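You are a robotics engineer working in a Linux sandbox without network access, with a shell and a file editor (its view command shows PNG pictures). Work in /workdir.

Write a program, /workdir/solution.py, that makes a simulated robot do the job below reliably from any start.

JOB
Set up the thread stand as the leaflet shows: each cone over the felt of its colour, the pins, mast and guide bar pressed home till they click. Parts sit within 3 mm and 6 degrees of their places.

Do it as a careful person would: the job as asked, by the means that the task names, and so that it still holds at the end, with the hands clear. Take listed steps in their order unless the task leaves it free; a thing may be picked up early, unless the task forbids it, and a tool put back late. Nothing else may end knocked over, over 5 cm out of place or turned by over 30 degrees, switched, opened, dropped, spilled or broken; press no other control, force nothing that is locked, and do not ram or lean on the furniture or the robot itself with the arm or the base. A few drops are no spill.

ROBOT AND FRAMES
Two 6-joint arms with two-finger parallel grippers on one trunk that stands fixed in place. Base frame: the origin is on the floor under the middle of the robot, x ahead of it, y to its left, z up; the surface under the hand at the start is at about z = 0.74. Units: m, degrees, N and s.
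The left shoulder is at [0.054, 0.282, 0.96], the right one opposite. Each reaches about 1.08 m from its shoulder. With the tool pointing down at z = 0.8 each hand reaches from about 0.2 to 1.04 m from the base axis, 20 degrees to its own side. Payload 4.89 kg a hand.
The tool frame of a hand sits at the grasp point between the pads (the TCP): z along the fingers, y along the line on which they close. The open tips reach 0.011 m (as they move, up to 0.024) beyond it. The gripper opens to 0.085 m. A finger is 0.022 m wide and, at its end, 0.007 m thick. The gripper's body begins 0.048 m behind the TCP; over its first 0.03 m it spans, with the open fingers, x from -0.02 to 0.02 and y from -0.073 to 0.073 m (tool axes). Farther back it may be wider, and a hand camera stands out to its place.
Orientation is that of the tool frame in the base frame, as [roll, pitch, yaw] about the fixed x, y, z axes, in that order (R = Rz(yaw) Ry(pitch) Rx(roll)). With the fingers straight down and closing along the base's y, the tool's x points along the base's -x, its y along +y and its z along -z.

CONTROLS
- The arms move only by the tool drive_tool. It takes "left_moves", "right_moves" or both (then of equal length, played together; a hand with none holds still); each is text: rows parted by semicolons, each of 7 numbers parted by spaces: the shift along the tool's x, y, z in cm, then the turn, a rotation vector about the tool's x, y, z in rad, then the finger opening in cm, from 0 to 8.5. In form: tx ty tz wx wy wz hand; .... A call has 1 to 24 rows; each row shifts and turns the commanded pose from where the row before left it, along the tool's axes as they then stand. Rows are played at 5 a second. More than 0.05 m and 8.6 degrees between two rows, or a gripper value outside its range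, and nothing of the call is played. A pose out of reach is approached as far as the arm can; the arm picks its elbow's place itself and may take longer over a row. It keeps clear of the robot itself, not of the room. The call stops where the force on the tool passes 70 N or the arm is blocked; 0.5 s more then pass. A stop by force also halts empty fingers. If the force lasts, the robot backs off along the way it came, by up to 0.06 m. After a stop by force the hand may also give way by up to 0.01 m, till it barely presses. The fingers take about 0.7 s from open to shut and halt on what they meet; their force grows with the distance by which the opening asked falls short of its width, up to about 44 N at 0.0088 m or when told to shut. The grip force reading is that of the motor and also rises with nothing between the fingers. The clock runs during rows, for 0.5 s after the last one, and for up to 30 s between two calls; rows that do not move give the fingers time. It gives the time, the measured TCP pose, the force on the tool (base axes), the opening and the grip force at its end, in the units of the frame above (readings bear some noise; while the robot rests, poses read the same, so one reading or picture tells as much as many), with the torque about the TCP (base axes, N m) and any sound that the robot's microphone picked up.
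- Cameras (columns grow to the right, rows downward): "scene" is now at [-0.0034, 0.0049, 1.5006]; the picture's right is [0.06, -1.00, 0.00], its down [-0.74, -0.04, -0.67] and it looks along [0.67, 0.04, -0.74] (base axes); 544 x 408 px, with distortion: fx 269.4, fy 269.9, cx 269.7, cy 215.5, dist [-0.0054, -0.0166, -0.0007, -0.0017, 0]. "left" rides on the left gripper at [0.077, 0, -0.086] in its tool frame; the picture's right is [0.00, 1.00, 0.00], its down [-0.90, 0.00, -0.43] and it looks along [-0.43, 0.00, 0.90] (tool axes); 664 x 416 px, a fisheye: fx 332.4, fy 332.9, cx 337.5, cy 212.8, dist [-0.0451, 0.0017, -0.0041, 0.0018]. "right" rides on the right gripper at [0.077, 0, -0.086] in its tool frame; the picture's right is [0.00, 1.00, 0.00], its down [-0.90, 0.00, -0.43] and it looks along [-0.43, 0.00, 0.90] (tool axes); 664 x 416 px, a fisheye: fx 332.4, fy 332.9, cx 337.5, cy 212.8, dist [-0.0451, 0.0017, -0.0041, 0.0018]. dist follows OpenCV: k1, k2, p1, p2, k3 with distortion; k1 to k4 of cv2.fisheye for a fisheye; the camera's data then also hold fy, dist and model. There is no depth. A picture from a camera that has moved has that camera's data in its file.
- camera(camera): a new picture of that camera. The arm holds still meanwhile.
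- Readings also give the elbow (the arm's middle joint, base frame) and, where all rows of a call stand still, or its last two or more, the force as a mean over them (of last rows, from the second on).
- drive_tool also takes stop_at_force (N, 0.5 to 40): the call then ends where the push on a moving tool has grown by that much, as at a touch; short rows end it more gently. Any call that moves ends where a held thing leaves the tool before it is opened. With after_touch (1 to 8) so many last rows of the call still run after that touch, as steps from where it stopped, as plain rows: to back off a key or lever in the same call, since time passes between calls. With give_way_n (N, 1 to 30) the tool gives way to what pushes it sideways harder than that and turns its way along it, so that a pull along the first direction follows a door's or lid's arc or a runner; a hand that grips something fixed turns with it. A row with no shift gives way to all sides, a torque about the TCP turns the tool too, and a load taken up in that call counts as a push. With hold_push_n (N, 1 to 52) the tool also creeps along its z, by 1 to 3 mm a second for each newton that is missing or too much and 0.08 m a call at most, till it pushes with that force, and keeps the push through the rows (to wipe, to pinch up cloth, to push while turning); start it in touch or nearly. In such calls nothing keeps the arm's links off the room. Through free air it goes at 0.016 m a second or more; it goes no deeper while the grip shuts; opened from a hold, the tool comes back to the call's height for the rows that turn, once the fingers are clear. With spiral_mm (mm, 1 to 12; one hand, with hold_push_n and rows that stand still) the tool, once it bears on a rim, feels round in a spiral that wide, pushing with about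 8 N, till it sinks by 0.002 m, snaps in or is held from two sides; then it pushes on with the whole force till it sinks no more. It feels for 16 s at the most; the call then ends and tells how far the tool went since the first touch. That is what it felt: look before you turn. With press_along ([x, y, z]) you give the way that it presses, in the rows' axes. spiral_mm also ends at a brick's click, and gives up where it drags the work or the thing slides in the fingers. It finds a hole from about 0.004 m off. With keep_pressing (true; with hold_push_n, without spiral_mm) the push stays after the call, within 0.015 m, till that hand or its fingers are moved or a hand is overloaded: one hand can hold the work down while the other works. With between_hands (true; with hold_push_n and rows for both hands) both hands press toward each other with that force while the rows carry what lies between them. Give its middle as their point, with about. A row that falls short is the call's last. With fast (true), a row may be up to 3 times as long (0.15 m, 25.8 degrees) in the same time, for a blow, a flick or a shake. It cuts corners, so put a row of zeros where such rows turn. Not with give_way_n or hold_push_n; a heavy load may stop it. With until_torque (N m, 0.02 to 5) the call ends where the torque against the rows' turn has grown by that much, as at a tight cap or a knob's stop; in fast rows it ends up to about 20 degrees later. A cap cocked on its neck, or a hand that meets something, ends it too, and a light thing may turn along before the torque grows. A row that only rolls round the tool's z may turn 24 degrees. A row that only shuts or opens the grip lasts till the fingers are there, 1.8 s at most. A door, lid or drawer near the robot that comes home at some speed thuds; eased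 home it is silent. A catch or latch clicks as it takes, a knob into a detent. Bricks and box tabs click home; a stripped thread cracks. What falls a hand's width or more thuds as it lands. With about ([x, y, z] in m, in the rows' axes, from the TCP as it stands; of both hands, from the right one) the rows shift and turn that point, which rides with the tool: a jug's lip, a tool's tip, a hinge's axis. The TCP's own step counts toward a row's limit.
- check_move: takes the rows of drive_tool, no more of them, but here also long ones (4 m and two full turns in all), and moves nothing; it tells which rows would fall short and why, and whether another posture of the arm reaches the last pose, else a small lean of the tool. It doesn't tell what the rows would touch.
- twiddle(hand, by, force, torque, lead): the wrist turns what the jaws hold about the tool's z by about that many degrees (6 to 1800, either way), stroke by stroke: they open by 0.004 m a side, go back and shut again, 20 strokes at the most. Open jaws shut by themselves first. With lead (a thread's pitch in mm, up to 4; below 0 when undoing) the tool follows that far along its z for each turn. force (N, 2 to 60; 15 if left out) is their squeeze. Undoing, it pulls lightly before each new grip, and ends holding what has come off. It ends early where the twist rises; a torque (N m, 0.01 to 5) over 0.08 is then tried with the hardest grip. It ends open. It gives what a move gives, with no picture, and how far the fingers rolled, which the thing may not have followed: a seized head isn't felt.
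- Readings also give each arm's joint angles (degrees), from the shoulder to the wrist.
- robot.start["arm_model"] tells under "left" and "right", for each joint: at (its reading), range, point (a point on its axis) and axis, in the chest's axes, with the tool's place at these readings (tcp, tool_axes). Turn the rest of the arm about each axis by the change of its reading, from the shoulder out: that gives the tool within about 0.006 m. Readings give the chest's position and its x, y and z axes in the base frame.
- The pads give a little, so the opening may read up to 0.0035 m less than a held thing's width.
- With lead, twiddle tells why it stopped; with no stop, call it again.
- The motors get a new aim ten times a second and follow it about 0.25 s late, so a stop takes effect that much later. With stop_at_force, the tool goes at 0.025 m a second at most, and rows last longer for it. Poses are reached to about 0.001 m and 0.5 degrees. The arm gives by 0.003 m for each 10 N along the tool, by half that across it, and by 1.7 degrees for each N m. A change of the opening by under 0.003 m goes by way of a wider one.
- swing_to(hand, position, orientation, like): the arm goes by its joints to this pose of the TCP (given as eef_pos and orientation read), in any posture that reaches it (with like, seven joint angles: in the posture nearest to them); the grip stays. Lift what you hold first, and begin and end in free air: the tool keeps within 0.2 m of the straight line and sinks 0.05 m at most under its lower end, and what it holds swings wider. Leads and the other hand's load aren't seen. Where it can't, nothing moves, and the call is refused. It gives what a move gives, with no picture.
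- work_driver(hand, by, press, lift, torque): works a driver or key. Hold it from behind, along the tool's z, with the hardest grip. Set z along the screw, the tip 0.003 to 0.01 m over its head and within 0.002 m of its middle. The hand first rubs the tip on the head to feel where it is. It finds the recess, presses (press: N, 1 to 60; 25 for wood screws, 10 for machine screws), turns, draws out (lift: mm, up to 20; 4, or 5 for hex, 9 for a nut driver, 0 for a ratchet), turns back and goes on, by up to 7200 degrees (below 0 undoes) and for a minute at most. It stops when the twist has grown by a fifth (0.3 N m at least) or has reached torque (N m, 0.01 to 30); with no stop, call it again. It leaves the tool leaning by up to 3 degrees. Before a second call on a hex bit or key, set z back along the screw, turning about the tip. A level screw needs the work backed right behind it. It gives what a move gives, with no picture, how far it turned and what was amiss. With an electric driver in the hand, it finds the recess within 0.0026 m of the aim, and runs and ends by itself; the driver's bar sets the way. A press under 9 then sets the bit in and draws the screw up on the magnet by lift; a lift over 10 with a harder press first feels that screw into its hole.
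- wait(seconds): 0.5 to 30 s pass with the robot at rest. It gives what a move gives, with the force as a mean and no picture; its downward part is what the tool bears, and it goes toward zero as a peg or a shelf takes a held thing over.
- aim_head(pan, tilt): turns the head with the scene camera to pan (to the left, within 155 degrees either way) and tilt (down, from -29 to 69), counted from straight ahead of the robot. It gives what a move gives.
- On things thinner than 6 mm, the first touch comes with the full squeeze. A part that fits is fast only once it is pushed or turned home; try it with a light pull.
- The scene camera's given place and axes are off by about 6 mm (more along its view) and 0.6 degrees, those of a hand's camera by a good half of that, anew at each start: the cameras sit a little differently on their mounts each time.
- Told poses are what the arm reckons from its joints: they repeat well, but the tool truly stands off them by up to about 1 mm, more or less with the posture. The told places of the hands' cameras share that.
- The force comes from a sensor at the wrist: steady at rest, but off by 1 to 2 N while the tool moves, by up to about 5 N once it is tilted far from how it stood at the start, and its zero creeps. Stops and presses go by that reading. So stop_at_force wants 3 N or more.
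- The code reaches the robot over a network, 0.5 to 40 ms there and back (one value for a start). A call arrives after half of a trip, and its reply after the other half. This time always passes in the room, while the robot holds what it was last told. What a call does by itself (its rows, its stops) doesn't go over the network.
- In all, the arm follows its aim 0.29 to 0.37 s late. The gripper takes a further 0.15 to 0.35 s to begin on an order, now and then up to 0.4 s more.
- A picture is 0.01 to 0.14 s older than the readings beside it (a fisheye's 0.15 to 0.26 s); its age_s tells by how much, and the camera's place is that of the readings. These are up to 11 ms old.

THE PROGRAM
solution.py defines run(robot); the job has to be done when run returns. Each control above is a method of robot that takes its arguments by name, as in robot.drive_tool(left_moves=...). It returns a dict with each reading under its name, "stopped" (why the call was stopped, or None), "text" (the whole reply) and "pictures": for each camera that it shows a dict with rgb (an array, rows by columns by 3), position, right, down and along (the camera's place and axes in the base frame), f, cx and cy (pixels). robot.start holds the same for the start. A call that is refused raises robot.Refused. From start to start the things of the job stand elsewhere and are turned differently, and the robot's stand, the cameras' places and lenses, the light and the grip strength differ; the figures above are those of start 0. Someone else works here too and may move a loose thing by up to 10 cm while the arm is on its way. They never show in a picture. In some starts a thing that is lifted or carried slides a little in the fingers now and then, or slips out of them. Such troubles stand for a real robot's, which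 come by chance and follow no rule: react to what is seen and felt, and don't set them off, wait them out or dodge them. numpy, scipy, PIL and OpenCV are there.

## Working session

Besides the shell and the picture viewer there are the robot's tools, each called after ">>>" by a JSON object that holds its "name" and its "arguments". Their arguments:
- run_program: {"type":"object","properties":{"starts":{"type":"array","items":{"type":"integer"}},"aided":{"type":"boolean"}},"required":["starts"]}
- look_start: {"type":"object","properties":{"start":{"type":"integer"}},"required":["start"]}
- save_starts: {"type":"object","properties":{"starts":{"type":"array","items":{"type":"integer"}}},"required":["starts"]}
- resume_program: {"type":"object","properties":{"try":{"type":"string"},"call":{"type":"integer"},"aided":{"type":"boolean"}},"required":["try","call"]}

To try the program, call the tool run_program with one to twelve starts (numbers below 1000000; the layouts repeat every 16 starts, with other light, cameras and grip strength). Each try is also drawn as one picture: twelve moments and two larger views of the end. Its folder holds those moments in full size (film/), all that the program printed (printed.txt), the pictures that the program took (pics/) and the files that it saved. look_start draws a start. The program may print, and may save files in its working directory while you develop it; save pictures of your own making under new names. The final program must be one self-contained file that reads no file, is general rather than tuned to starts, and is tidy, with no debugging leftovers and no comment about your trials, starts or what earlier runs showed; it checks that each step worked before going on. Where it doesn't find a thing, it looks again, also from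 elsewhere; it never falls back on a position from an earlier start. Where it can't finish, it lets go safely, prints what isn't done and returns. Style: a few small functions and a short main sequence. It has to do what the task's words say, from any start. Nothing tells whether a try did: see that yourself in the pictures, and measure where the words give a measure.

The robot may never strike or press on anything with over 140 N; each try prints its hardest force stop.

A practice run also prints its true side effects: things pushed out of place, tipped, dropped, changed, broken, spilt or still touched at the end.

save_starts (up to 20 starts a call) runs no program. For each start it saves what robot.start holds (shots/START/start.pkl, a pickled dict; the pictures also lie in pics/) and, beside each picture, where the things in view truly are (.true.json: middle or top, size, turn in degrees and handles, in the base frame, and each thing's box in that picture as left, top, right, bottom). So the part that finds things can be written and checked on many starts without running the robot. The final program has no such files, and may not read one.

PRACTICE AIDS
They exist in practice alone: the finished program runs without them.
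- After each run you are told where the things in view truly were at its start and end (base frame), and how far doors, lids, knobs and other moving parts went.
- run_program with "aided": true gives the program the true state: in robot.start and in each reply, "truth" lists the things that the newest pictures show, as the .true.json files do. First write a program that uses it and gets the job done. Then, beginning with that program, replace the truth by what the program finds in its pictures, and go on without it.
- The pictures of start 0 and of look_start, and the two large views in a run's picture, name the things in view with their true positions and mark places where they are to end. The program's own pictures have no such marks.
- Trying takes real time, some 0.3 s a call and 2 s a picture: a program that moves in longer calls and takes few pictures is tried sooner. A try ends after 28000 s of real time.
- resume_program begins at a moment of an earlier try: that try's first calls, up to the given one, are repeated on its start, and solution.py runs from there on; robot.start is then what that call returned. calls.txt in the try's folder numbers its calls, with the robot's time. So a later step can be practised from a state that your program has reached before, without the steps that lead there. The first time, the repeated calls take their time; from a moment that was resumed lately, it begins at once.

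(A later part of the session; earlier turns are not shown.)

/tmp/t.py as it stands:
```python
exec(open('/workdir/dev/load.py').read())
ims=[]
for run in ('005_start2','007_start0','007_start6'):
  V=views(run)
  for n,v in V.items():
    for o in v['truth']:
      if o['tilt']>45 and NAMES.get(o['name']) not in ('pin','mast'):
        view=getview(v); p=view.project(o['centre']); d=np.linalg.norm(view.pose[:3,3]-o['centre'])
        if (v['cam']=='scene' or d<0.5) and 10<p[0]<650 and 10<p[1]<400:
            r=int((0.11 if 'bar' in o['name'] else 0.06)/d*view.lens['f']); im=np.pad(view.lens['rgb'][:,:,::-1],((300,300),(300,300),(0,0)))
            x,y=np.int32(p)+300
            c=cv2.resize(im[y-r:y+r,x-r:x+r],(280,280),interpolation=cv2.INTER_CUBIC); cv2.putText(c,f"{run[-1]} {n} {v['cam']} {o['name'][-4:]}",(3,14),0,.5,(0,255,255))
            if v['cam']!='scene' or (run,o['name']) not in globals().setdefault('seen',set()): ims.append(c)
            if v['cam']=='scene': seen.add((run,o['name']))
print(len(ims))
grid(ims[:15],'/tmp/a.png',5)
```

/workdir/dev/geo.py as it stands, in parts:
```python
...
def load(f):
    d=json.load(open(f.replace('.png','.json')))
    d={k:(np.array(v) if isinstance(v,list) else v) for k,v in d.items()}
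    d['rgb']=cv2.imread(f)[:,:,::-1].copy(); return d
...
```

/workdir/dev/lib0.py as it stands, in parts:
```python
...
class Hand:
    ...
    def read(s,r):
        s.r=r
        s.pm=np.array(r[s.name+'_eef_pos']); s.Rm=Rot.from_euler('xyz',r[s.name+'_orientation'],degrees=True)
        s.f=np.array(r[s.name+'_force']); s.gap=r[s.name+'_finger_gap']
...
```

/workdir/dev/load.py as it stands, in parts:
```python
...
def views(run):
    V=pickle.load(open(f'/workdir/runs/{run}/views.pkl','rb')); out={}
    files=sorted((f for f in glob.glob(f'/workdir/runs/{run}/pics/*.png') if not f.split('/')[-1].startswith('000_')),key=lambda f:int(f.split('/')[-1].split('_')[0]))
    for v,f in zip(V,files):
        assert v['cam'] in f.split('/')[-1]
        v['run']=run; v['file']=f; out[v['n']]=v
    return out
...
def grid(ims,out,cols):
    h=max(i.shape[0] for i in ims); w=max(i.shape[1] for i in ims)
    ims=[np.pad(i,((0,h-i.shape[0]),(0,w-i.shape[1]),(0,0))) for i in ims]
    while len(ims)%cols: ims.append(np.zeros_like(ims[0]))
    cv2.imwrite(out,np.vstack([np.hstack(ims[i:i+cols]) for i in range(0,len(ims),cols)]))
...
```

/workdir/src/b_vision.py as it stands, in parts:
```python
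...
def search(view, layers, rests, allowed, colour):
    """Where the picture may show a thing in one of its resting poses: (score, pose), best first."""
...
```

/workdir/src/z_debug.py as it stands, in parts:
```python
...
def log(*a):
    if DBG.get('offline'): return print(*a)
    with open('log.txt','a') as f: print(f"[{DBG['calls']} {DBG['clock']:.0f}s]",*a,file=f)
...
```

```bash
cd /workdir && cat src/b_vision.py && cat src/z_debug.py src/z_exp.py && cat dev/ed.py dev/lg.py dev/build.py
```

```text
# ---------------------------------------------------------------- pictures

HUES = {"red": (0, 11, 0.45), "orange": (24, 12, 0.7), "wood": (29, 12, 0.45),
        "yellow": (49, 13, 0.45), "green": (125, 40, 0.45), "blue": (226, 35, 0.45)}
FAINT = 0.3    # a contrast that speaks neither for nor against a thing


def disc(radius):
    return cv2.getStructuringElement(cv2.MORPH_ELLIPSE, (2 * radius + 1,) * 2)


class View:
    """A picture, its camera's pose and the pixels that something known hides."""

    def __init__(self, picture, correction=np.eye(4)):
        self.lens = picture
        self.told = frame(picture["position"])
        axes = np.array([picture[name] for name in ("right", "down", "along")]).T
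        self.told[:3, :3] = Rotation.from_matrix(axes).as_matrix()
        self.pose = self.told @ correction
        rgb = cv2.GaussianBlur(picture["rgb"].astype(np.float32), (0, 0), 0.6)
        plain = (rgb.max(2) > 50) & (rgb.min(2) > 0.55 * rgb.max(2))
        self.rgb = rgb / np.median(rgb[plain], axis=0)
        self.hidden = np.zeros(rgb.shape[:2], np.uint8)
        self.explained = np.zeros_like(self.hidden)
        self.maps = {}

    def project(self, points):
        q = (np.asarray(points, float) - self.pose[:3, 3]) @ self.pose[:3, :3]
        lens, k = self.lens, self.lens["dist"]
        if lens["model"] == "fisheye":
            radius = np.hypot(q[..., 0], q[..., 1]) + 1e-12
            angle = np.minimum(np.arctan2(radius, q[..., 2]), 1.6)
            scale = angle * np.polyval([*k[3::-1], 1], angle ** 2) / radius
            x, y = q[..., 0] * scale, q[..., 1] * scale
        else:
            a, b = q[..., 0] / q[..., 2], q[..., 1] / q[..., 2]
            r2 = np.minimum(a * a + b * b, 2.0)
            scale = np.polyval([k[4], k[1], k[0], 1], r2)
            x = a * scale + 2 * k[2] * a * b + k[3] * (r2 + 2 * a * a)
            y = b * scale + 2 * k[3] * a * b + k[2] * (r2 + 2 * b * b)
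        return np.stack([lens["cx"] + lens["f"] * x, lens["cy"] + lens["fy"] * y], -1)

    def ground(self, pixel, height):
        """The point at that height which a pixel shows."""
        lens = self.lens
        matrix = np.array([[lens["f"], 0, lens["cx"]], [0, lens["fy"], lens["cy"]], [0, 0, 1]])
        model = cv2.fisheye if lens["model"] == "fisheye" else cv2
        flat = model.undistortPoints(np.array([[pixel]], float), matrix, np.array(lens["dist"]))
        ray = self.pose[:3, :3] @ [*flat.ravel(), 1]
        return self.pose[:3, 3] + ray * (height - self.pose[2, 3]) / min(ray[2], -1e-3)

    def likeness(self, colour):
        """For each pixel, from 0 to 1, how much it is of that colour."""
        if colour not in self.maps:
            hue, saturation, value = cv2.split(cv2.cvtColor(self.rgb, cv2.COLOR_RGB2HSV))
            chroma = saturation * value
            if colour == "black":
                like = ramp(np.log(value + chroma + 0.02), 0.3, -1.5)
            elif colour == "white":
                like = ramp(value - chroma, 0.5, 1.5)
            elif colour == "steel":
                like = ramp(saturation, 0.55, 0.15)
            elif colour == "shiny":
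                like = self.glints(ramp(saturation, 0.6, 0.4))
            else:
                middle, width, full = HUES[colour]
                off = np.abs((hue - middle + 180) % 360 - 180)
                like = (ramp(off, width * 1.3, width * 0.7) * ramp(saturation, full - 0.3, full)
                        * ramp(chroma, 0.04, 0.12))
            self.maps[colour] = like.astype(np.float32)
        return self.maps[colour]

    def glints(self, grey):
        """Bare metal: grey patches full of fine detail that no known thing accounts for."""
        level = np.sqrt(self.rgb.mean(2))
        detail = np.abs(level - cv2.GaussianBlur(level, (0, 0), 1.2))
        like = ramp(detail / (np.median(detail) + 0.002), 2.5, 7) * grey
        like = cv2.dilate(np.float32(like * (self.hidden | self.explained == 0)), disc(4))
        faces = binary_fill_holes(like > 0.5) * cv2.morphologyEx(like, cv2.MORPH_CLOSE, disc(9))
        return cv2.erode(np.maximum(like, faces), disc(5))

    def explain(self, pose, layers):
        """Note the edges and the sides of a slab, which are not to be taken for metal."""
        top = [piece[1::2] for piece in layers[0][1]]
        labels = self.paint(placed(pose, [layers[0], (None, top), *layers[1:]]))[0]
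        self.explained |= (cv2.morphologyEx(labels, cv2.MORPH_GRADIENT, disc(3)) > 0) | (labels == 1)

    def facing(self, pose, layers):
        """The layers put at a pose, in the order in which they cover each other from here."""
        if tilt_of(pose) > 45:
            layers = [("shiny" if colour in (None, "steel") else colour, shape)
                      for colour, shape in layers]
        eye = apply(inv(pose), self.pose[:3, 3])[2]
        over = [layer for layer in layers if layer[1][0][0, 2] > eye]
        under = [layer for layer in layers if layer[1][0][0, 2] <= eye]
        return placed(pose, over[::-1] + under)

    def paint(self, layers):
        """A picture of the layers' numbers (from 1), and each piece's outline."""
        labels = np.zeros_like(self.hidden)
        outlines = []
        for number, (colour, shape) in enumerate(layers, 1):
            for piece, pixels in zip(shape, np.split(self.project(np.vstack(shape)),
                                                     np.cumsum([len(p) for p in shape[:-1]]))):
                order = cv2.convexHull(pixels.astype(np.float32), returnPoints=False).ravel()
                cv2.fillConvexPoly(labels, np.int32(pixels[order] * 16), number, shift=4)
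                if colour and len(order) > 2:
                    outlines.append((number, piece[order], pixels[order]))
        return labels, outlines

    def hide(self, layers):
        self.hidden |= cv2.dilate(np.uint8(self.paint(layers)[0] > 0), np.ones((5, 5), np.uint8))

    def sample(self, image, pixels, outside=0, how=cv2.INTER_LINEAR):
        pixels = np.float32(pixels).reshape(len(pixels), -1, 2)
        return cv2.remap(image, pixels[..., 0], pixels[..., 1], how, borderValue=outside)


def contour(view, layers):
    """Points on the visible borders of the layers: number, place, pixel, outward normal."""
    labels, outlines = view.paint(layers)
    rows = []
    for number, points, pixels in outlines:
        points, pixels = np.vstack([points, points[:1]]), np.vstack([pixels, pixels[:1]])
        sides = np.diff(pixels, axis=0)
        run = np.r_[0, np.cumsum(np.linalg.norm(sides, axis=1) + 1e-9)]
        at = np.arange(0.7, run[-1], 2.0)
        side = sides[np.searchsorted(run, at) - 1]
        normals = side[:, ::-1] * [1, -1] / np.linalg.norm(side, axis=1)[:, None]
        rows.append(np.c_[np.full(len(at), number),
                          np.array([np.interp(at, run, c) for c in points.T]).T, normals])
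    rows = np.vstack(rows)
    numbers, points, normals = rows[:, 0].astype(int), rows[:, 1:4], rows[:, 4:]
    pixels = view.project(points)
    probes = pixels[:, None] + normals[:, None] * np.array([-1.5, 2.0])[:, None]
    inner, outer = view.sample(labels, probes, 0, cv2.INTER_NEAREST).T
    clear = ~view.sample(view.hidden, probes, 1, cv2.INTER_NEAREST).any(1)
    keep = (inner <= numbers) & (outer < numbers) & clear
    return numbers[keep], points[keep], pixels[keep], normals[keep]


def find_edges(view, layers, reach):
    """For each border point the nearest colour edge: point, its pixel, normal, weight."""
    numbers, points, pixels, normals = contour(view, layers)
    if not len(points):
        return points, pixels, normals, np.zeros(0)
    steps = np.arange(-reach - 2, reach + 2.1, 0.5)
    probes = pixels[:, None] + normals[:, None] * steps[:, None]
    like = np.zeros(probes.shape[:2])
    for number in np.unique(numbers):
        rows = numbers == number
        like[rows] = view.sample(view.likeness(layers[number - 1][0]), probes[rows])
    rgb = view.sample(view.rgb, probes)
    change = np.linalg.norm(rgb[:, 6:-2] - rgb[:, 2:-6], axis=2)
    drop = np.maximum(like[:, :-8] - like[:, 8:], 0)
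    steps = steps[4:-4]
    peaks = (change[:, 1:-1] >= change[:, :-2]) & (change[:, 1:-1] > change[:, 2:])
    merit = peaks * (drop * np.sqrt(change) * np.exp(-0.5 * (steps / reach) ** 2))[:, 1:-1]
    best, rows = merit.argmax(1) + 1, np.arange(len(points))
    before, top, after = (change[rows, best + i] for i in (-1, 0, 1))
    offset = steps[best] + np.clip(0.25 * (after - before) / (2 * top - before - after + 1e-9), -1, 1)
    return points, pixels + normals * offset[:, None], normals, ramp(merit.max(1), 0.015, 0.08)


def edge_misses(view, pose, points, edges, normals):
    """How far (pixels) the points, moved by a pose, lie from their edges."""
    return ((view.project(apply(pose, points)) - edges) * normals).sum(1)


def refine(views, layers, pose, freedom, reaches=(8, 5, 3, 3), pivot=None):
    """Fit a pose to the pictures' edges. Gives it with the share of its border that is found.

    freedom: how far the pose may be off along (mm) and about (degrees) the pivot's axes.
    """
    pivot = frame(pose[:3, 3]) if pivot is None else pivot
    scale = np.array(freedom) * np.repeat([0.001, np.pi / 180], 3)
    found = np.zeros(6)

    def move(amounts):
        return pivot @ frame(*(amounts * scale).reshape(2, 3)) @ inv(pivot)

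    for reach in reaches:
        sights = [find_edges(view, view.facing(move(found) @ pose, layers), reach) for view in views]
        weights, back = np.concatenate([sight[3] for sight in sights]), inv(move(found))
        if weights.sum() < 8:
            return pose, 0.0

        def misses(amounts):
            return np.concatenate([edge_misses(view, move(amounts) @ back, *sight[:3])
                                   for view, sight in zip(views, sights)])

        for _ in range(4):
            miss = misses(found)
            slopes = np.array([(misses(found + step) - miss) * 1e3 for step in np.eye(6) * 1e-3])
            trust = slopes * weights / (1 + (miss / (reach / 5)) ** 2) / 2
            found -= np.linalg.solve(trust @ slopes.T + np.eye(6), trust @ miss + found)
    return move(found) @ pose, np.mean(weights * (np.abs(misses(found)) < 1.3))


def best_fit(views, layers, poses, *details):
    """Refine each of the poses, the likeliest first, till one fits well; gives the best."""
    best = None, -1.0
    for pose in poses:
        best = max(best, refine(views, layers, pose, *details), key=lambda fit: fit[1])
        if best[1] > 0.8:
            break
    return best


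def contrast(view, layers, pose, offsets):
    """How much the layers' colours stand out in the picture at each of the offsets (pixels)."""
    layers = view.facing(pose, layers)
    labels = view.paint(layers)[0]
    x, y, width, height = cv2.boundingRect(labels)
    offsets = np.int32(np.clip(np.round(offsets), -200, 200))
    leeway, rim = np.abs(offsets).max(), int(np.clip(0.2 * min(width, height), 2, 6))
    labels = np.pad(labels[y:y + height, x:x + width], rim)
    size = (width + 2 * (rim + leeway), height + 2 * (rim + leeway))
    window = np.float32([[1, 0, rim + leeway - x], [0, 1, rim + leeway - y]])
    clear = cv2.warpAffine(np.float32(view.hidden == 0), window, size)
    score, area = np.zeros((2 * leeway + 1,) * 2), 0
    for colour in dict.fromkeys(colour for colour, _ in layers if colour):
        inside = np.isin(labels, [n for n, layer in enumerate(layers, 1) if layer[0] == colour])
        if inside.sum() < 6:
            continue
        round_it = cv2.dilate(np.uint8(inside), np.ones((2 * rim + 1,) * 2, np.uint8)) > inside
        like = cv2.warpAffine(view.likeness(colour), window, size) * clear
        seen, rest = ([cv2.matchTemplate(image, np.float32(mask), cv2.TM_CCORR) / mask.sum()
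                       for image in (like, clear)] for mask in (inside, round_it))
        stands_out = seen[0] / np.maximum(seen[1], 0.7) - rest[0] / np.maximum(rest[1], 0.3)
        weight = inside.sum() * (0.1 if colour == "shiny" else 1)
        score += np.sqrt(weight) * (stands_out - FAINT)
        area += weight
    score = score / np.sqrt(area) + FAINT if area else score
    return score[offsets[:, 1] + leeway, offsets[:, 0] + leeway]


def match(views, layers, pose, anchor, reach, rises=(0,)):
    """Slide a pose about over the table; gives the best contrast and the pose there."""
    point = apply(pose, anchor)
    pixel = np.linalg.norm(point - views[0].pose[:3, 3]) / views[0].lens["f"]
    steps = np.linspace(-reach, reach, 2 * min(int(reach / pixel) + 1, 35) + 1)
    moves = np.stack(np.meshgrid(steps, steps, rises), -1).reshape(-1, 3)
    score = np.mean([contrast(view, layers, pose, view.project(point + moves) - view.project(point))
                     for view in views], axis=0)
    return score.max(), shifted(pose, moves[score.argmax()])


def search(view, layers, rests, allowed, colour):
    """Where the picture may show a thing in one of its resting poses: (score, pose), best first."""
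    corners = np.vstack([piece for name, shape in layers if colour in (name, "shiny")
                         for piece in shape])
    anchor, sizes = (corners.min(0) + corners.max(0)) / 2, np.sort(np.ptp(corners, axis=0))
    mask = np.uint8((view.likeness(colour) > 0.6) & (view.hidden == 0))
    if colour == "shiny":
        mask[::120], mask[:, ::120] = 0, 0
    _, _, boxes, middles = cv2.connectedComponentsWithStats(mask)
    finds = []
    for box, middle in zip(boxes[1:], middles[1:]):
        spot = view.ground(middle, apply(rests[0], anchor)[2])
        pixel = np.linalg.norm(spot - view.pose[:3, 3]) / view.lens["f"]
        if box[4] < max(0.1 * sizes[1] * sizes[2] / pixel ** 2, 8) or not allowed(spot, 0.05):
            continue
        tries = []
        for rest in rests:
            point = apply(rest, anchor)
            pose = shifted(rest, view.ground(middle, point[2]) - point)
            tries.append(match([view], layers, pose, anchor, (0.6 * max(box[2:4]) + 4) * pixel))
        pose = max(tries, key=lambda find: find[0])[1]
        finds.append(match([view], layers, pose, anchor, 4 * pixel))
    best = []
    for score, pose in sorted(finds, key=lambda find: -find[0]):
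        fresh = all(apart(pose, other) > 0.03 for _, other in best)
        if score > FAINT and fresh and allowed(pose[:3, 3], 0):
            best.append((score, pose))
    return best


def rod_merit(views, kind, pose):
    """What a lying rod gains for being hard to see, less how much its looks go on past its ends."""
    length = np.ptp(CORNERS[kind][:, 2])
    echoes = [match(views, LOOKS[kind], pose @ frame((0, 0, step)), MIDDLES[kind], 0.003)[0]
              for step in (-length, length)]
    return 0.2 - max(np.mean(echoes) - 0.1, 0)


def recognise(views, kind, poses, headroom):
    """Which of the poses, moved a little, shows a part best in the pictures: (merit, pose)."""
    layers, middle = LOOKS[kind], MIDDLES[kind]
    guesses = [match(views, layers, pose, middle, 0.035, (0, 0.009, 0.018)) for pose in poses]
    fits = [(0.0, poses[0])]
    for _, pose in sorted(guesses, key=lambda guess: -guess[0])[:8]:
        pose = match(views, layers, pose, middle, 0.004, (-0.004, 0, 0.004))[1]
        pose, share = refine(views, layers, pose, (3, 3, 3, 6, 6, 6), (10, 6, 4, 3, 3),
                             frame(apply(pose, middle)))
        gap = headroom(apply(pose, CORNERS[kind]))
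        merit = share / 2 + match(views, layers, pose, middle, 0)[0]
        if kind not in RODS or tilt_of(pose) > 15:
            merit -= ramp(gap, -0.002, -0.012) + 0.15 * ramp(gap, 0.003, 0.01)
        if kind in RODS and tilt_of(pose) > 15:
            merit += rod_merit(views, kind, pose)
        fits.append((merit, pose))
        log_guess(_, pose, middle, share, merit)  #D
    return max(fits, key=lambda fit: fit[0])


# ---- development logging (stripped from the final program)
import pickle, time
NAMES={'thread stand base':'base','black cone holder':'holder','blue spool cap':'cap','spool pin':'pin','flat mast':'mast','orange guide bar':'bar','wooden pin block':'block',**{c+' thread cone':c+' cone' for c in FELTS}}
DBG=dict(truth=[],clock=0,calls=0,views=[])
np.set_printoptions(precision=4,suppress=True,linewidth=200)
class Logged:
    def __init__(s,r): s.r=r; s.start=r.start; s.Refused=r.Refused
    def __getattr__(s,n):
        def f(**k):
            rep=getattr(s.r,n)(**k); DBG['calls']+=1; DBG['clock']=rep.get('clock',DBG['clock'])
            if n=='camera': DBG['truth']=rep.get('truth') or []
            return rep
        return f
    def save(s): pickle.dump(DBG['views'],open('views.pkl','wb'))
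def log(*a):
    if DBG.get('offline'): return print(*a)
    with open('log.txt','a') as f: print(f"[{DBG['calls']} {DBG['clock']:.0f}s]",*a,file=f)
def nearest_truth(kind,pose):
    c=apply(pose,MIDDLES[kind])
    T=[o for o in DBG['truth'] if NAMES.get(o['name'])==kind]
    if not T: return None,None
    o=min(T,key=lambda o:np.linalg.norm(c-o['centre'])); return o,(c-o['centre'])*1000
def log_thing(tag,thing,score,pose=None):
    if DBG.get("quiet"): return
    pose=pose if pose is not None else (thing.pose if thing.known else None)
    if pose is None: return log(tag,thing.kind,f'{score:.2f} unknown')
    o,e=nearest_truth(thing.kind,pose)
    s=f" err {e.round(1)} yaw {(yaw_of(pose)-o['yaw']+90)%180-90:.1f} tilt {o['tilt']}" if o else ''
    log(tag,thing.kind,f'{score:.2f}',pose[:3,3].round(4),f'{yaw_of(pose):.1f}'+s)
def log_grip(tag,arm,part,pose=None,goal=None):
    now=arm.pose@arm.grip; s=f'gap {arm.gap} F {arm.force}'
    if pose is not None:
        d=inv(arm.pose)@pose@inv(arm.grip); s+=f' shift {(arm.pose[:3,:3].T@(pose-now)[:3,3]*1000).round(1)} rot {np.degrees(rotvec_of(d)).round(1)}'
        o,e=nearest_truth(part.kind,pose)
        if o: s+=f" err(tool) {(arm.pose[:3,:3].T@e).round(1)} prior err {(arm.pose[:3,:3].T@nearest_truth(part.kind,now)[1]).round(1)} tilt {o['tilt']} vs {tilt_of(pose):.1f}"
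    if goal is not None: s+=f' off {((now-goal)[:3,3]*1000).round(1)}'
    log(tag,part.kind,s,arm.heard)
def log_drive(arm,reply,options):
    if reply.get('heard') or (reply['stopped'] and not options) or 'spiral_mm' in options:
        log('  drive',arm.name,arm.pose[:3,3].round(3),'gap',arm.gap,'heard',reply.get('heard'),'|',(reply['stopped'] or '')[:150],reply.get(f'the {arm.name} tool went since the first touch',''))
def log_view(arm,reply,view):
    DBG['views'].append(dict(n=DBG['calls'],cam=arm.name if arm else 'scene',truth=DBG['truth'],lens={k:v for k,v in view.lens.items() if k!='rgb'},cam_pose=view.pose,
        pose=arm and arm.pose,gap=arm and arm.gap,kind=arm and arm.part and arm.part.kind,fallen=DBG.get('fallen'),grip=arm and arm.grip))
    pickle.dump(DBG['views'],open('views.pkl','wb'))
def log_all(view):
    log('truth',[(NAMES.get(o['name'],o['name']),o['centre'],o['tilt']) for o in DBG['truth']])
def log_guess(c,pose,middle,share,merit):
    log("   guess", round(c, 2), f"tilt {tilt_of(pose):.0f}", apply(pose, middle).round(4), pose[:3, 2].round(2), f"share {share:.2f} merit {merit:.2f}")
def log_study(world,part,point,poses,under):
    if DBG.get('offline'): return
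    DBG.setdefault('studies',[]).append(dict(n=DBG['calls'],kind=part.kind,point=point,index=world.parts.index(part),state=snapshot(world)))
    pickle.dump(DBG['studies'],open('studies.pkl','wb'))
def snapshot(world):
    return [(t.place,t.carrier.kind if t.carrier else None,t.home) for t in [world.leaflet,world.base,world.block]+world.parts]
def steps(): return SEATS
EXPERIMENT=dict(drops=3,kinds=('pin','mast','bar'))
_ga=Logged.__getattr__
def _getattr(s,n):
    f=_ga(s,n)
    def g(**k):
        w=DBG.get('world'); arm=w and w.busy_arm()
        if n=='drive_tool' and DBG.get('due') and arm and len(k)==1 and list(k.values())[0].count(';')>=6:
            key=list(k)[0]; rows=k[key].split(';'); DBG['due']=False
            i=int(DBG['rng'].integers(1,len(rows))); rows=(rows+['0 0 0 0 0 0 0']*3)[:i+3][:24]
            rows=rows[:i]+[r.rsplit(' ',1)[0]+f' {arm.gap*100+1.5:.2f}' for r in rows[i:]]
            f(**{key:';'.join(rows)}); rep=dict(f(**{key:'0 0 0 0 0 0 0'})); rep['stopped']='test drop'
            log('DROP',arm.part.kind,'row',i,'of',k[key].count(';')+1); return rep
        return f(**k)
    return g
Logged.__getattr__=_getattr
def drop_test(world):
    rng=DBG['rng']; DBG['world']=world
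    w=np.array([1.]*12+[2.5,2.5])
    if EXPERIMENT['kinds']: w=np.array([float(family(k) in EXPERIMENT['kinds']) for k,_ in SEATS])
    due=set(rng.choice(14,EXPERIMENT['drops'],replace=False,p=w/w.sum())); bad=[]
    if EXPERIMENT['kinds']==('pin','mast','bar'): due={int(rng.integers(3)),12,13}
    for i,(kind,seat) in enumerate(SEATS):
        if any(np.linalg.norm((seat-b)[:2,3])<0.01 for b in bad): continue
        DBG['due']=i in due; t=DBG['clock']; ok=False; lost=0
        if i in due: log('=====',kind,i)
        for n in range(10):
            try: ok=fit(world,kind,seat)
            except Trouble as trouble:
                log('TROUBLE',trouble); lost+='nowhere' in str(trouble)
            if ok or lost or DBG['clock']-t>600: break
        if i in due or n or not ok:
            log('RESULT',kind,i,'dropped' if i in due else 'plain',ok,n+1,f"{DBG['clock']-t:.0f}s"); print(kind,'ok' if ok else 'FAILED')
        if not ok:
            bad.append(seat); persist(2,finish,world)
            for p in world.parts:
                if p.kind==kind and not p.known: p.home=True
    persist(2,finish,world); log_all(world.overview())
_run=run
def run(robot):
    if EXPERIMENT['drops']:
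        DBG['rng']=np.random.default_rng(int(robot.start['pictures']['scene']['rgb'].sum())+EXPERIMENT.get('seed',0)); DBG['experiment']=drop_test
    _run(robot)
def sub(p,a,b):
    s=open(p).read(); assert s.count(a)==1,(p,a,s.count(a)); open(p,'w').write(s.replace(a,b))
def between(p,a,b,new):
    s=open(p).read(); i=s.index(a); j=s.index(b,i) if b else len(s); open(p,'w').write(s[:i]+new+s[j:])
A,B,C,D,E=['/workdir/src/'+n for n in('a_models.py','b_vision.py','c_arm.py','d_world.py','e_work.py')]
import sys,re,glob
# lg.py run starts kinds [maxlines] : compact log of the dropped steps
run,starts,kinds=sys.argv[1:4]; mx=int(sys.argv[4]) if len(sys.argv)>4 else 25
for s in starts.split(','):
    on=False; pokes=[]
    for l in open(f'/workdir/runs/{run}_start{s}/log.txt'):
        if '=====' in l: on=bool(re.search(kinds,l)); n=0; began=False; on and print('##',s,l.strip())
        if 'DROP' in l: began=True; continue
        if on and began and not re.search('guess|travel|spotted|carrier|measured|collar|slipped|drive',l):
            if 'lowered' in l: pokes.append(re.search(r'off \[(.*?)\]',l)[1].split()[2]); continue
            if pokes and n<=mx: print('   pokes',len(pokes),*pokes[:6],'..',*pokes[6:][-3:])
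            pokes=[]; n+=1
            l=re.sub(r' \d+s\]',']',l.strip()); l=re.sub(r'(snap|thud){2,}','',l); l=re.sub(r' +',' ',l); l=re.sub(r'(\.\d\d\d)\d',r'\1',l)
            l=re.sub(r' F \[[^]]*\]','',l); l=re.sub(r' shift .*(?= prior)','',l)
            l=re.sub(r'\] -?[\d.]+ err','] err',l); l=re.sub(r' yaw \S+ tilt',' T',l)
            if n<=mx or 'RESULT' in l: print(l[:130])
        if 'RESULT' in l: on=False
import glob,sys,re
final=len(sys.argv)>1 and sys.argv[1]=='final'
s=''.join(open(f).read() for f in sorted(glob.glob('/workdir/src/[a-y]_*.py' if final else '/workdir/src/[a-z]_*.py')))
if final: s=''.join(l for l in s.splitlines(True) if not l.rstrip().endswith('#D'))
open('/workdir/solution.py','w').write(s); compile(s,'solution.py','exec'); print(len(s.splitlines()),'lines')
```

```bash
cd /workdir && python3 dev/lg.py 010 34,28 'mast' 22; python3 dev/lg.py 010 28,30 'pin' 16; grep -n 'lowered mast' runs/010_start34/log.txt | sed -E 's/ +/ /g' | cut -c1-120 | awk 'NR%3==1'
```

```text
## 34 [309 539s] ===== mast 12
[329] study tilt 90 mast 0.68 [0.628 0.126 0.763] err [ 1.9 -0.4 0.7] T 89
[341] study tilt 88 mast 0.84 [0.628 0.127 0.760] err [2. 0.5 0.7] T 89
[341] turnover mast: right cost 9.0 tilt 88->91 leans 10 8 rolls -64 2 [ 0.623 -0.26 0.769]
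[346] shut mast gap 0.014
[361] study tilt 90 mast 1.16 [ 0.660 -0.260 0.745] err [-0.2 -0.8 -0.9] T 91
[361] plan mast: left cost 1.1 lean 61 roll -48
[367] shut mast gap 0.014
[373] in hand 0.98 mast gap 0.014 prior err [-0.3 0.4 0.6] tilt 0 vs 0.1
   pokes 31 11.4 11. 11.4 11.3 11.4 11.3 .. 13.5 13. 2.3
[436] pressed mast [-1.8 -0.2 22. ] [ 0.6 -0.2 -4.3]
[437] pressed mast [-3. -1.6 20.4] [ 0.9 -0.6 -24.6]
[441] seated mast 0.13 [0.594 0.069 0.746] err [ 4.6 10.3 21. ] T 37
[441] plan mast: right cost 0.9 lean 0 roll -56
[458] study tilt 4 mast 0.25 [0.582 0.042 0.754] err [ -2.7 -17.1 28.8] T 37
[475] study tilt 3 mast 0.26 [0.593 0.099 0.752] err [ 2.8 35.7 26.7] T 37
[493] study tilt 1 mast 0.26 [0.601 0.043 0.759 ] err [ 10.5 -15.9 33.5] T 37
[500] TROUBLE the mast is nowhere to be seen
[500] RESULT mast 12 dropped False 5 408s
## 28 [405 725s] ===== mast 12
[425] study tilt 3 mast 0.19 [0.769 0.067 0.747] err [ 4.7 -19. 63.5] T 91
[451] TROUBLE the mast is nowhere to be seen
[451] RESULT mast 12 dropped False 2 103s
## 28 [91 203s] ===== pin 2
[110] study tilt 3 pin 0.22 [0.686 0.103 0.758] err [-48.6 1.8 12. ] T 0
[130] study tilt 89 pin 0.88 [0.474 0.111 0.748] err [ 3.9 -2.1 1. ] T 95
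[140] study tilt 102 pin 0.45 [ 0.403 -0.247 0.781] err [ -70.3 -361.9 22.8] T 95
[140] plan pin: right cost 1.7 lean 65 roll -30
[144] shut pin gap 0.007
[149] in hand 0.00 pin gap 0.007 prior err [1. 0.4 1. ] tilt 171 vs 0.1
   pokes 32 10.2 10. 10.1 10. 9.9 10.1 .. 9.9 10. 10.
[218] TROUBLE the pin did not go in
[228] study tilt 93 pin 1.13 [ 0.494 -0.153 0.749] err [ 1.4 0.5 -0.8] T 94
[228] plan pin: right cost 1.8 lean 65 roll 29
[233] shut pin gap 0.007
[238] in hand 0.31 pin gap 0.007 prior err [-0.7 -0.3 -0.6] tilt 0 vs 0.2
   pokes 2 12.1 7.6 ..
[243] pressed pin [-0.5 1.1 19.2] [ 0.1 -0.2 -11.8] snap
[247] seated pin 0.00 [0.647 0.105 0.746] err [2.3 0.4 0.7] T 0
[247] RESULT pin 2 dropped True 3 267s
## 30 [34 74s] ===== pin 0
[53] study tilt 71 pin 0.99 [0.712 0.181 0.746] err [0. 0.2 3. ] T 75
[53] turnover pin: left cost 4.5 tilt 71->95 leans 0 24 rolls 54 122 [0.541 0.077 0.767]
[58] shut pin gap 0.008
[73] study tilt 95 pin 1.19 [0.623 0.125 0.750] err [-1.6 -0.4 -1.7] T 94
[73] plan pin: right cost 2.1 lean 64 roll 5
[78] shut pin gap 0.007
[83] in hand 0.00 pin gap 0.007 prior err [-0.4 -0.2 -1.8] tilt 1 vs 0.3
[89] in hand 0.00 pin gap 0.007 prior err [-0.5 -1.3 -2.2] tilt 1 vs 0.3
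[95] in hand 0.00 pin gap 0.007 prior err [-0.3 -1.4 -2.2] tilt 0 vs 0.3
[101] in hand 0.00 pin gap 0.007 prior err [-0.8 -0.9 -1.8] tilt 0 vs 0.2
[107] in hand 0.00 pin gap 0.007 prior err [-0.7 -0.6 -1.5] tilt 1 vs 0.4
[113] in hand 0.00 pin gap 0.007 prior err [-0. -0.6 -1.8] tilt 0 vs 0.2
[119] in hand 0.00 pin gap 0.007 prior err [-0.2 -0.8 -1.7] tilt 0 vs 0.1
[125] in hand 0.00 pin gap 0.007 prior err [-0.1 -0.8 -1.6] tilt 0 vs 0.2
[128] RESULT pin 0 dropped False 10 196s
300:[375 714s] lowered mast gap 0.014 F [0.2 1.8 0.3] off [-4.6 0.5 11.4] 
303:[381 720s] lowered mast gap 0.014 F [0. 1.3 0.5] off [-1.1 -2.1 11.3] 
306:[387 727s] lowered mast gap 0.014 F [ 0.2 1. -1.1] off [ 1.8 -0.6 11.3] 
309:[393 734s] lowered mast gap 0.014 F [0.4 1.2 1.3] off [-0.9 2.1 11.4] 
312:[399 741s] lowered mast gap 0.014 F [0. 1.9 0.9] off [-0.3 2.5 11.1] 
315:[405 747s] lowered mast gap 0.014 F [0.3 1.6 1.1] off [-3. -0.7 12.9] 
318:[411 754s] lowered mast gap 0.014 F [-0.1 1.2 0.4] off [ 2. -2.3 14.5] 
321:[417 760s] lowered mast gap 0.014 F [0.3 2.2 0.3] off [-0.8 3.9 14.1] 
324:[423 767s] lowered mast gap 0.014 F [-0.6 1.2 0.7] off [ 0. 4.9 14. ] 
327:[429 774s] lowered mast gap 0.014 F [-0.6 2.1 -1.2] off [-2.4 3.1 13.1] 
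330:[435 781s] lowered mast gap 0.014 F [0. 1.7 0.9] off [0.8 5. 2.3] 
```

```bash
cd /workdir && cat dev/load.py dev/cases.py dev/t.py dev/ts.py dev/t3.py; ls runs/010_start30/pics | head -3; ls runs/010_start30/pics | wc -l
```

```text
import sys,glob,pickle,json,time,re
sys.path.insert(0,'/workdir/dev')
exec(''.join(open(f).read() for f in sorted(glob.glob('/workdir/src/[a-z]_*.py'))))
DBG['offline']=True
from geo import load
np.set_printoptions(precision=4,suppress=True,linewidth=160)
NAMES={'thread stand base':'base','black cone holder':'holder','blue spool cap':'cap','spool pin':'pin','flat mast':'mast','orange guide bar':'bar','wooden pin block':'block',**{c+' thread cone':c+' cone' for c in FELTS}}
def tpose(o): return frame([*o['centre'][:2],o['foot_top_z'][0]])@turn('z',o['yaw'])
def overlay(view,layers,im=None,k=3,edges=True):
    if im is None: im=cv2.resize(view.lens['rgb'][:,:,::-1],None,fx=k,fy=k,interpolation=cv2.INTER_CUBIC)
    n,P,px,nr=contour(view,layers)
    for p in px: cv2.circle(im,tuple(np.int32((p+.5)*k*16-8)),14,(255,0,255),-1,cv2.LINE_AA,4)
    return im
from PIL import Image
def views(run):
    V=pickle.load(open(f'/workdir/runs/{run}/views.pkl','rb')); out={}
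    files=sorted((f for f in glob.glob(f'/workdir/runs/{run}/pics/*.png') if not f.split('/')[-1].startswith('000_')),key=lambda f:int(f.split('/')[-1].split('_')[0]))
    for v,f in zip(V,files):
        assert v['cam'] in f.split('/')[-1]
        v['run']=run; v['file']=f; out[v['n']]=v
    return out
def getview(v):
    f=v['file']
    view=View(dict(v['lens'],rgb=np.array(Image.open(f).convert('RGB')))); view.pose=v['cam_pose']
    if v['cam']!='scene': hide_fingers(view,v['pose'],v['gap'])
    return view
def hide_fingers(view,pose,gap):
    boxes = hand_boxes(gap)
    fingers = [piece + middle for middle, half in boxes[[0, 3, 4, 5, 6, 7, 8]]
               for piece in brick(*half[:2] * 2000, -half[2] * 1000, half[2] * 1000)]
    view.hide(placed(pose, [(None, fingers)]))

def grid(ims,out,cols):
    h=max(i.shape[0] for i in ims); w=max(i.shape[1] for i in ims)
    ims=[np.pad(i,((0,h-i.shape[0]),(0,w-i.shape[1]),(0,0))) for i in ims]
    while len(ims)%cols: ims.append(np.zeros_like(ims[0]))
    cv2.imwrite(out,np.vstack([np.hstack(ims[i:i+cols]) for i in range(0,len(ims),cols)]))
class FakeRobot:
    def __init__(s,start=0): s.start=pickle.load(open(f'/workdir/shots/{start}/start.pkl','rb'))

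def true_world(st):
    w=World(FakeRobot(st)); T={}
    for f in glob.glob(f'/workdir/shots/{st}/pics/*.true.json'):
        J=json.load(open(f)); J=J if isinstance(J,list) else J.get('things') or J.get('truth')
        for o in J: T[(o['name'],tuple(o['centre']))]=o
    T=list(T.values()); w.leaflet.place=find_leaflet(View(w.robot.start['pictures']['scene']))
    pins=[o for o in T if NAMES.get(o['name'])=='mast']
    for o in T:
        k=NAMES.get(o['name'])
        if k in ('base','block'): getattr(w,k).place=tpose(o)
        elif k in LOOSE: next(p for p in w.parts if p.kind==k and p.place is None).place=tpose(o)
    if not w.block.known: w.block.place=frame((0.7,0.9,TABLE))
    elif pins and np.linalg.norm(w.parts[-1].pose[:2,3]-pins[0]['centre'][:2])>0.02: w.block.place=w.block.place@turn('z',180)
    if w.base.pose[0,1]<0: w.base.place=w.base.place@turn('z',180)
    for a in w.arms: a.pose=a.aim=a.rest
    return w
import re
def study_cases(runs):
    out=[]
    for run in runs:
        V=views(run); ns=sorted(V)
        for l in open(f'/workdir/runs/{run}/log.txt'):
            m=re.match(r'\[(\d+) \d+s\] study (\S+) tilt (\d+) (.*?) (\d\.\d\d) \[',l)
            if not m: continue
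            n=int(m[1]); kind=m[4]; pair=[V[k] for k in ns if k<=n][-2:]
            T=[o for v in pair for o in v['truth'] if NAMES.get(o['name'])==kind]
            mid=(pair[0]['pose'][:3,3]+pair[1]['pose'][:3,3])/2
            if kind in('pin','mast'): T=[o for o in T if o['tilt']>30]
            o=min(T,key=lambda o:np.linalg.norm((o['centre']-mid)[:2])) if T else None
            d=np.linalg.norm((o['centre']-mid)[:2]) if o else 9
            out.append(dict(run=run,n=n,kind=kind,pair=pair,o=o,d=d,mid=mid))
    return out
def crop(view,pt,size=(400,300),k=1.3,im=None):
    c=view.project(pt); im=view.lens['rgb'][:,:,::-1] if im is None else im
    return cv2.warpAffine(np.ascontiguousarray(im),np.float32([[k,0,size[0]/2-k*c[0]],[0,k,size[1]/2-k*c[1]]]),size,flags=cv2.INTER_CUBIC)
def restore(w,state):
    for t,(place,carrier,home) in zip([w.leaflet,w.base,w.block]+w.parts,state):
        t.place,t.carrier,t.home=place,(getattr(w,carrier) if carrier else None),home
def studies(runs,kinds):
    out=[]
    for run in runs:
        try: S=pickle.load(open(f'/workdir/runs/{run}/studies.pkl','rb'))
        except FileNotFoundError: continue
        V=views(run); ns=sorted(V)
        for s in S:
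            if family(s['kind']) not in kinds: continue
            s=dict(s,run=run,views=[V[k] for k in ns if k<=s['n']][-3:]); w=World(FakeRobot(0)); restore(w,s['state'])
            known=[apply(p.pose,MIDDLES[p.kind]) for p in w.parts if p.known and p.kind==s['kind']]
            T=[o for v in s['views'] for o in v['truth'] if NAMES.get(o['name'])==s['kind'] and all(np.linalg.norm(k-o['centre'])>0.012 for k in known)]
            o=min(T,key=lambda o:np.linalg.norm((o['centre']-s['point'])[:2])) if T else None
            s.update(o=o,d=np.linalg.norm((o['centre']-s['point'])[:2]) if o else 9,world=w); out.append(s)
    return out
def first_sights(S,dmax=0.09):
    seen=[]; out=[]
    for s in S:
        if s['o'] and s['d']<dmax and not any(r==s['run'] and np.linalg.norm(np.subtract(c,s['o']['centre']))<0.004 for r,c in seen):
            seen.append((s['run'],s['o']['centre'])); out.append(s)
    return out
RUN9=[f'009_start{s}' for s in range(16,28)]
# re-run recognise on recorded studies:  t.py RUN starts kinds true|false [max]
exec(open('/workdir/dev/load.py').read()); exec(open('/workdir/dev/cases.py').read())
DBG['quiet']=1; log_guess=lambda *a:None
run,starts,kinds,mode=sys.argv[1:5]
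S=studies([f'{run}_start{s}' for s in starts.split(',')],kinds.split(','))
S=first_sights(S) if mode=='true' else [s for s in S if s['d']>0.15][::int(sys.argv[5])]
ims=[]
for s in S:
    w=s['world']; part=w.parts[s['index']]; o=s['o']; t=time.time()
    point=s['point'] if mode!='true' or s['d']<0.02 else np.array(o['centre'])+(0.008,-0.006,0)
    vs=[getview(v) for v in s['views']]
    merit,pose=examine(w,part,point,vs)
    mid=apply(pose,MIDDLES[part.kind])
    print(s['run'][9:],s['n'],part.kind,'merit %.2f tilt %.0f'%(merit,tilt_of(pose)),mid.round(3),*(('err',((mid-o['centre'])*1000).round(1),'T',o['tilt']) if mode=='true' else ()),'%.0fs'%(time.time()-t),flush=True)
    for v in vs:
        im=v.lens['rgb'][:,:,::-1].copy()
        for p in contour(v,v.facing(pose,LOOKS[part.kind]))[2]: im[int(round(p[1]))%416,int(round(p[0]))%664]=(255,0,255)
        ims.append(crop(v,mid,(220,220),0.85,im))
grid(ims,f'/workdir/o_{starts[:2]}.png',6)
# spot rods in the clue / study views of run 009
exec(open('/workdir/dev/load.py').read()); exec(open('/workdir/dev/cases.py').read())
runs=[f'{sys.argv[1]}_start{s}' for s in sys.argv[2].split(',')]
S=studies(runs,sys.argv[3].split(',')); done=[]
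for s in S:
    o=s['o']
    if not o or o['tilt']<30: continue
    key=(s['run'],tuple(np.round(o['centre'],2)))
    if key in done: continue
    done.append(key); V=views(s['run']); ns=[n for n in sorted(V) if n>s['n']][:1]
    w=s['world']; part=w.parts[s['index']]
    for v in [s['views'][1]]+[V[n] for n in ns]:
        view=getview(v); t=time.time(); F=w.spot(view,part)
        print(s['run'][4:],v['n'],v['cam'],s['kind'],o['centre'],o['tilt'],'cam z %.2f'%view.pose[2,3],[(round(float(c),2),int(1000*np.linalg.norm((apply(p,MIDDLES[s['kind']])-o['centre'])[:2]))) for c,p in F[:4]],'%.0fs'%(time.time()-t),flush=True)
exec(open('/workdir/dev/load.py').read()); exec(open('/workdir/dev/cases.py').read())
ims=[]
for spec in sys.argv[2:]:
    st,n=spec.split(':'); run=f'{sys.argv[1]}_start{st}'; n=int(n)
    s=[s for s in studies([run],('pin','mast','bar')) if s['n']<=n+6][-1]; w=s['world']; part=w.parts[s['index']]
    v=views(run)[n]; view=getview(v); w.hide_others(view,part)
    L=view.likeness('shiny'); im=view.lens['rgb'][:,:,::-1].copy(); im2=im.copy(); im2[...,0]=np.uint8(L*255); im2[...,1:]=im[...,1:]*(1-0.8*L[...,None])
    im2[view.hidden>0]//=3
    c=s['o']['centre']
    ims+=[crop(view,c,(330,260),0.9,im),crop(view,c,(330,260),0.9,im2)]
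grid(ims,'/workdir/o.png',4)
000_left.json
000_left.png
000_right.json
226
```

```bash
cd /workdir && sed -n 290,302p runs/010_start34/log.txt | sed -E 's/ +/ /g' | cut -c1-200; grep -h -A1 'in hand' runs/010_start*/log.txt | grep -A1 -E 'in hand 0.[0-9]+ (pin|mast)' | grep carrier | sed -E 's/ +/ /g' | awk '{print $5}' | sort | uniq -c | tr '\n' ' '
cat > dev/t8.py <<'E'
exec(open('/workdir/dev/load.py').read())
ims=[]
for spec in sys.argv[2:]:
    st,n=spec.split(':'); v=views(f'{sys.argv[1]}_start{st}')[int(n)]
    ims.append(cv2.resize(cv2.imread(v['file']),None,fx=0.75,fy=0.75,interpolation=cv2.INTER_AREA))
grid(ims,'/workdir/o.png',2)
E
python3 dev/t8.py 010 34:373 30:83 28:238 28:149
```

```text
[361 669s] study tilt 90 mast 1.16 [ 0.6603 -0.2602 0.7455] -89.6 err [-0.2 -0.8 -0.9] yaw 0.4 tilt 91
[361 669s] collar [6.6 7.5 6.5]
[361 669s] collar [4.2 3.3 3.3]
[361 669s] plan mast: left cost 1.1 lean 61 roll -48
[361 669s] travel right [ 0.36 -0.42 1.05] cost 0.43 top 1.050
[362 687s] travel left [ 0.551 -0.261 0.804] cost 0.95 top 1.049
[367 698s] shut mast gap 0.014 F [-0.5 0.8 3.8] 
[369 700s] travel left [0.592 0.089 0.891] cost 0.65 top 0.955
[373 711s] in hand 0.98 mast gap 0.014 F [-0.1 2.3 -1.1] shift [ 0.3 -0.7 -0. ] rot [-0. -0.1 -0.2] err(tool) [ 0. -0.5 0.7] prior err [-0.3 0.4 0.6] tilt 0 vs 0.1 
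[373 711s] carrier base 0.73 [0.5901 0.0316 0.7401] -2.3 err [0.1 0.6 0.3] yaw 0.7 tilt 0
[375 714s] lowered mast gap 0.014 F [0.2 1.8 0.3] off [-4.6 0.5 11.4] 
[377 716s] lowered mast gap 0.014 F [-0.2 1.8 -1.5] off [ 0.3 -0.2 11. ] 
[379 718s] lowered mast gap 0.014 F [-0.3 1.9 0.2] off [ 0.1 1.4 11.4] 
     39 0.00       1 0.21       1 0.25       3 0.26       2 0.27       1 0.28       1 0.66       1 0.70       1 0.73       1 0.93       1 0.94       1 0.96       1 0.97       1 0.98       1 0.99      29 1.00 
```

View /workdir/o.png

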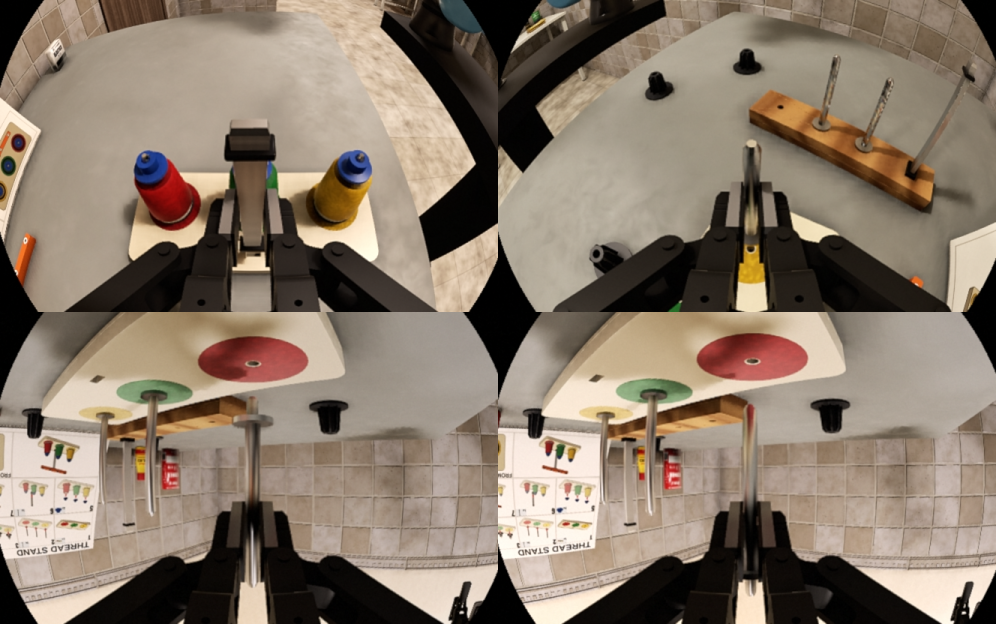

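```bash
cd /workdir && for k in pin mast bar; do echo $k pressed-total $(cat runs/0{08,09,10}_start*/log.txt | grep -c "pressed $k") nosnap $(cat runs/0{08,09,10}_start*/log.txt | grep "pressed $k" | grep -vc snap); done; grep "pressed" runs/0{08,09,10}_start*/log.txt | grep -v snap | sed -E 's/ +/ /g' | cut -c1-120 | head -20
python3 - <<'E'
import glob,re,collections
C=collections.defaultdict(list)
for f in sorted(glob.glob('/workdir/runs/010_start*/log.txt')):
    n=0;lean=0
    for l in open(f):
        m=re.search(r'plan (.*?): .*lean (\d+)',l)
        if m: lean=int(m[2])
        m=re.search(r'lowered (.*?) gap',l)
        if m: n+=1;k=m[1].split()[-1]
        elif n and 'drive' not in l: C[k,'lean' if lean>40 else 'top'].append(n); n=0
for k,v in C.items(): print(k,sorted(collections.Counter(v).items()))
E
grep -h 'pressed pin' runs/010_start*/log.txt | sed -E 's/ +/ /g' | cut -c1-80 | head -8
```

```text
pin pressed-total 86 nosnap 10
mast pressed-total 11 nosnap 11
bar pressed-total 1 nosnap 0
runs/009_start16/log.txt:[84 185s] pressed pin gap 0.0081 F [ 2. 0.9 20. ] off [ 2.6 -0.5 1.7] 
runs/009_start16/log.txt:[85 188s] pressed pin gap 0.0076 F [ 3.2 0.6 29.8] off [ 4.7 -0.8 -17. ] 
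runs/009_start16/log.txt:[86 190s] pressed pin gap 0.0076 F [ 3.8 1.1 24.5] off [ 3.5 -0.7 -27.6] 
runs/009_start17/log.txt:[430 885s] pressed mast gap 0.014 F [ 3.2 -0.8 24.6] off [ 1.2 -1.4 8.4] 
runs/009_start17/log.txt:[431 887s] pressed mast gap 0.014 F [ 3.5 -1.1 29.2] off [ 1.7 -1.6 3. ] 
runs/009_start17/log.txt:[432 889s] pressed mast gap 0.014 F [ 2.9 -1.7 29.5] off [ 2.3 -1.8 -4. ] 
runs/009_start17/log.txt:[439 899s] pressed mast gap 0.014 F [ 2.8 -1.1 26.1] off [ 1.6 -2.3 -4.4] 
runs/009_start17/log.txt:[440 901s] pressed mast gap 0.014 F [ 3.3 -1.4 28.8] off [ 2.2 -2.5 -10.7] 
runs/009_start17/log.txt:[441 904s] pressed mast gap 0.014 F [ 3.3 -1.6 28.9] off [ 2.1 -2.5 -18.4] 
runs/009_start22/log.txt:[464 887s] pressed mast gap 0.014 F [ 5.5 -1.1 20.8] off [ 2.9 -2.7 3.3] 
runs/009_start22/log.txt:[465 889s] pressed mast gap 0.014 F [10.1 -1.5 18.8] off [ 3.7 -3.4 -22.6] 
runs/009_start22/log.txt:[466 891s] pressed mast gap 0.014 F [11.1 -1.5 34.4] off [ 3.3 -3.2 -24.7] 
runs/009_start23/log.txt:[62 134s] pressed pin gap 0.0075 F [-1.4 -0.9 13.9] off [ 0.1 -0.3 -6.6] 
runs/009_start24/log.txt:[248 691s] pressed pin gap 0.0076 F [ 0.7 2. 24.5] off [-0.4 1.5 10.8] 
runs/009_start24/log.txt:[249 693s] pressed pin gap 0.0076 F [ 0.8 2.5 28.5] off [ 1. 1.2 -1.5] 
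runs/009_start24/log.txt:[250 696s] pressed pin gap 0.0076 F [ 2.2 1.4 31.7] off [ 2.1 0.5 -12.3] 
runs/009_start25/log.txt:[158 419s] pressed pin gap 0.0081 F [ 2. -2.9 16.5] off [ 0.9 -0.9 -5.4] 
runs/009_start25/log.txt:[159 421s] pressed pin gap 0.0081 F [-0.2 -1.9 20.9] off [ 0.9 -0.8 -33.6] 
runs/009_start25/log.txt:[160 423s] pressed pin gap 0.0078 F [ 1.7 3.9 29.8] off [ 3.2 2.3 -47.8] 
runs/010_start34/log.txt:[436 783s] pressed mast [-1.8 -0.2 22. ] [ 0.6 -0.2 -4.3] 
('pin', 'top') [(2, 15), (3, 9), (4, 1)]
('pin', 'lean') [(2, 5), (4, 1), (8, 1), (9, 1), (32, 1)]
('holder', 'top') [(1, 33)]
('cone', 'top') [(1, 33)]
('cap', 'top') [(1, 33)]
('mast', 'lean') [(2, 4), (4, 1), (31, 1)]
('bar', 'top') [(2, 4), (10, 1)]
[65 167s] pressed pin [-2.2 -0.2 20.3] [ 0.1 -0.3 -10.5] snap
[87 198s] pressed pin [-3.3 1.4 19.2] [ 0.5 -0.3 -11. ] snap
[243 465s] pressed pin [-0.5 1.1 19.2] [ 0.1 -0.2 -11.8] snap
[50 106s] pressed pin [-1.5 2. 21.4] [ 1. -0.4 -9.7] snap
[100 210s] pressed pin [ 0.1 3.3 22.1] [-0.1 -0.1 -9. ] snap
[123 248s] pressed pin [-2.4 3.4 21.2] [ 1.2 -0.3 -8.7] snap
[151 312s] pressed pin [-1.1 1.6 14.3] [ 1.4 -0.1 -15.7] snap
[171 341s] pressed pin [-0.6 1.9 16.2] [ 0.5 -0.4 -14.4] snap
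```

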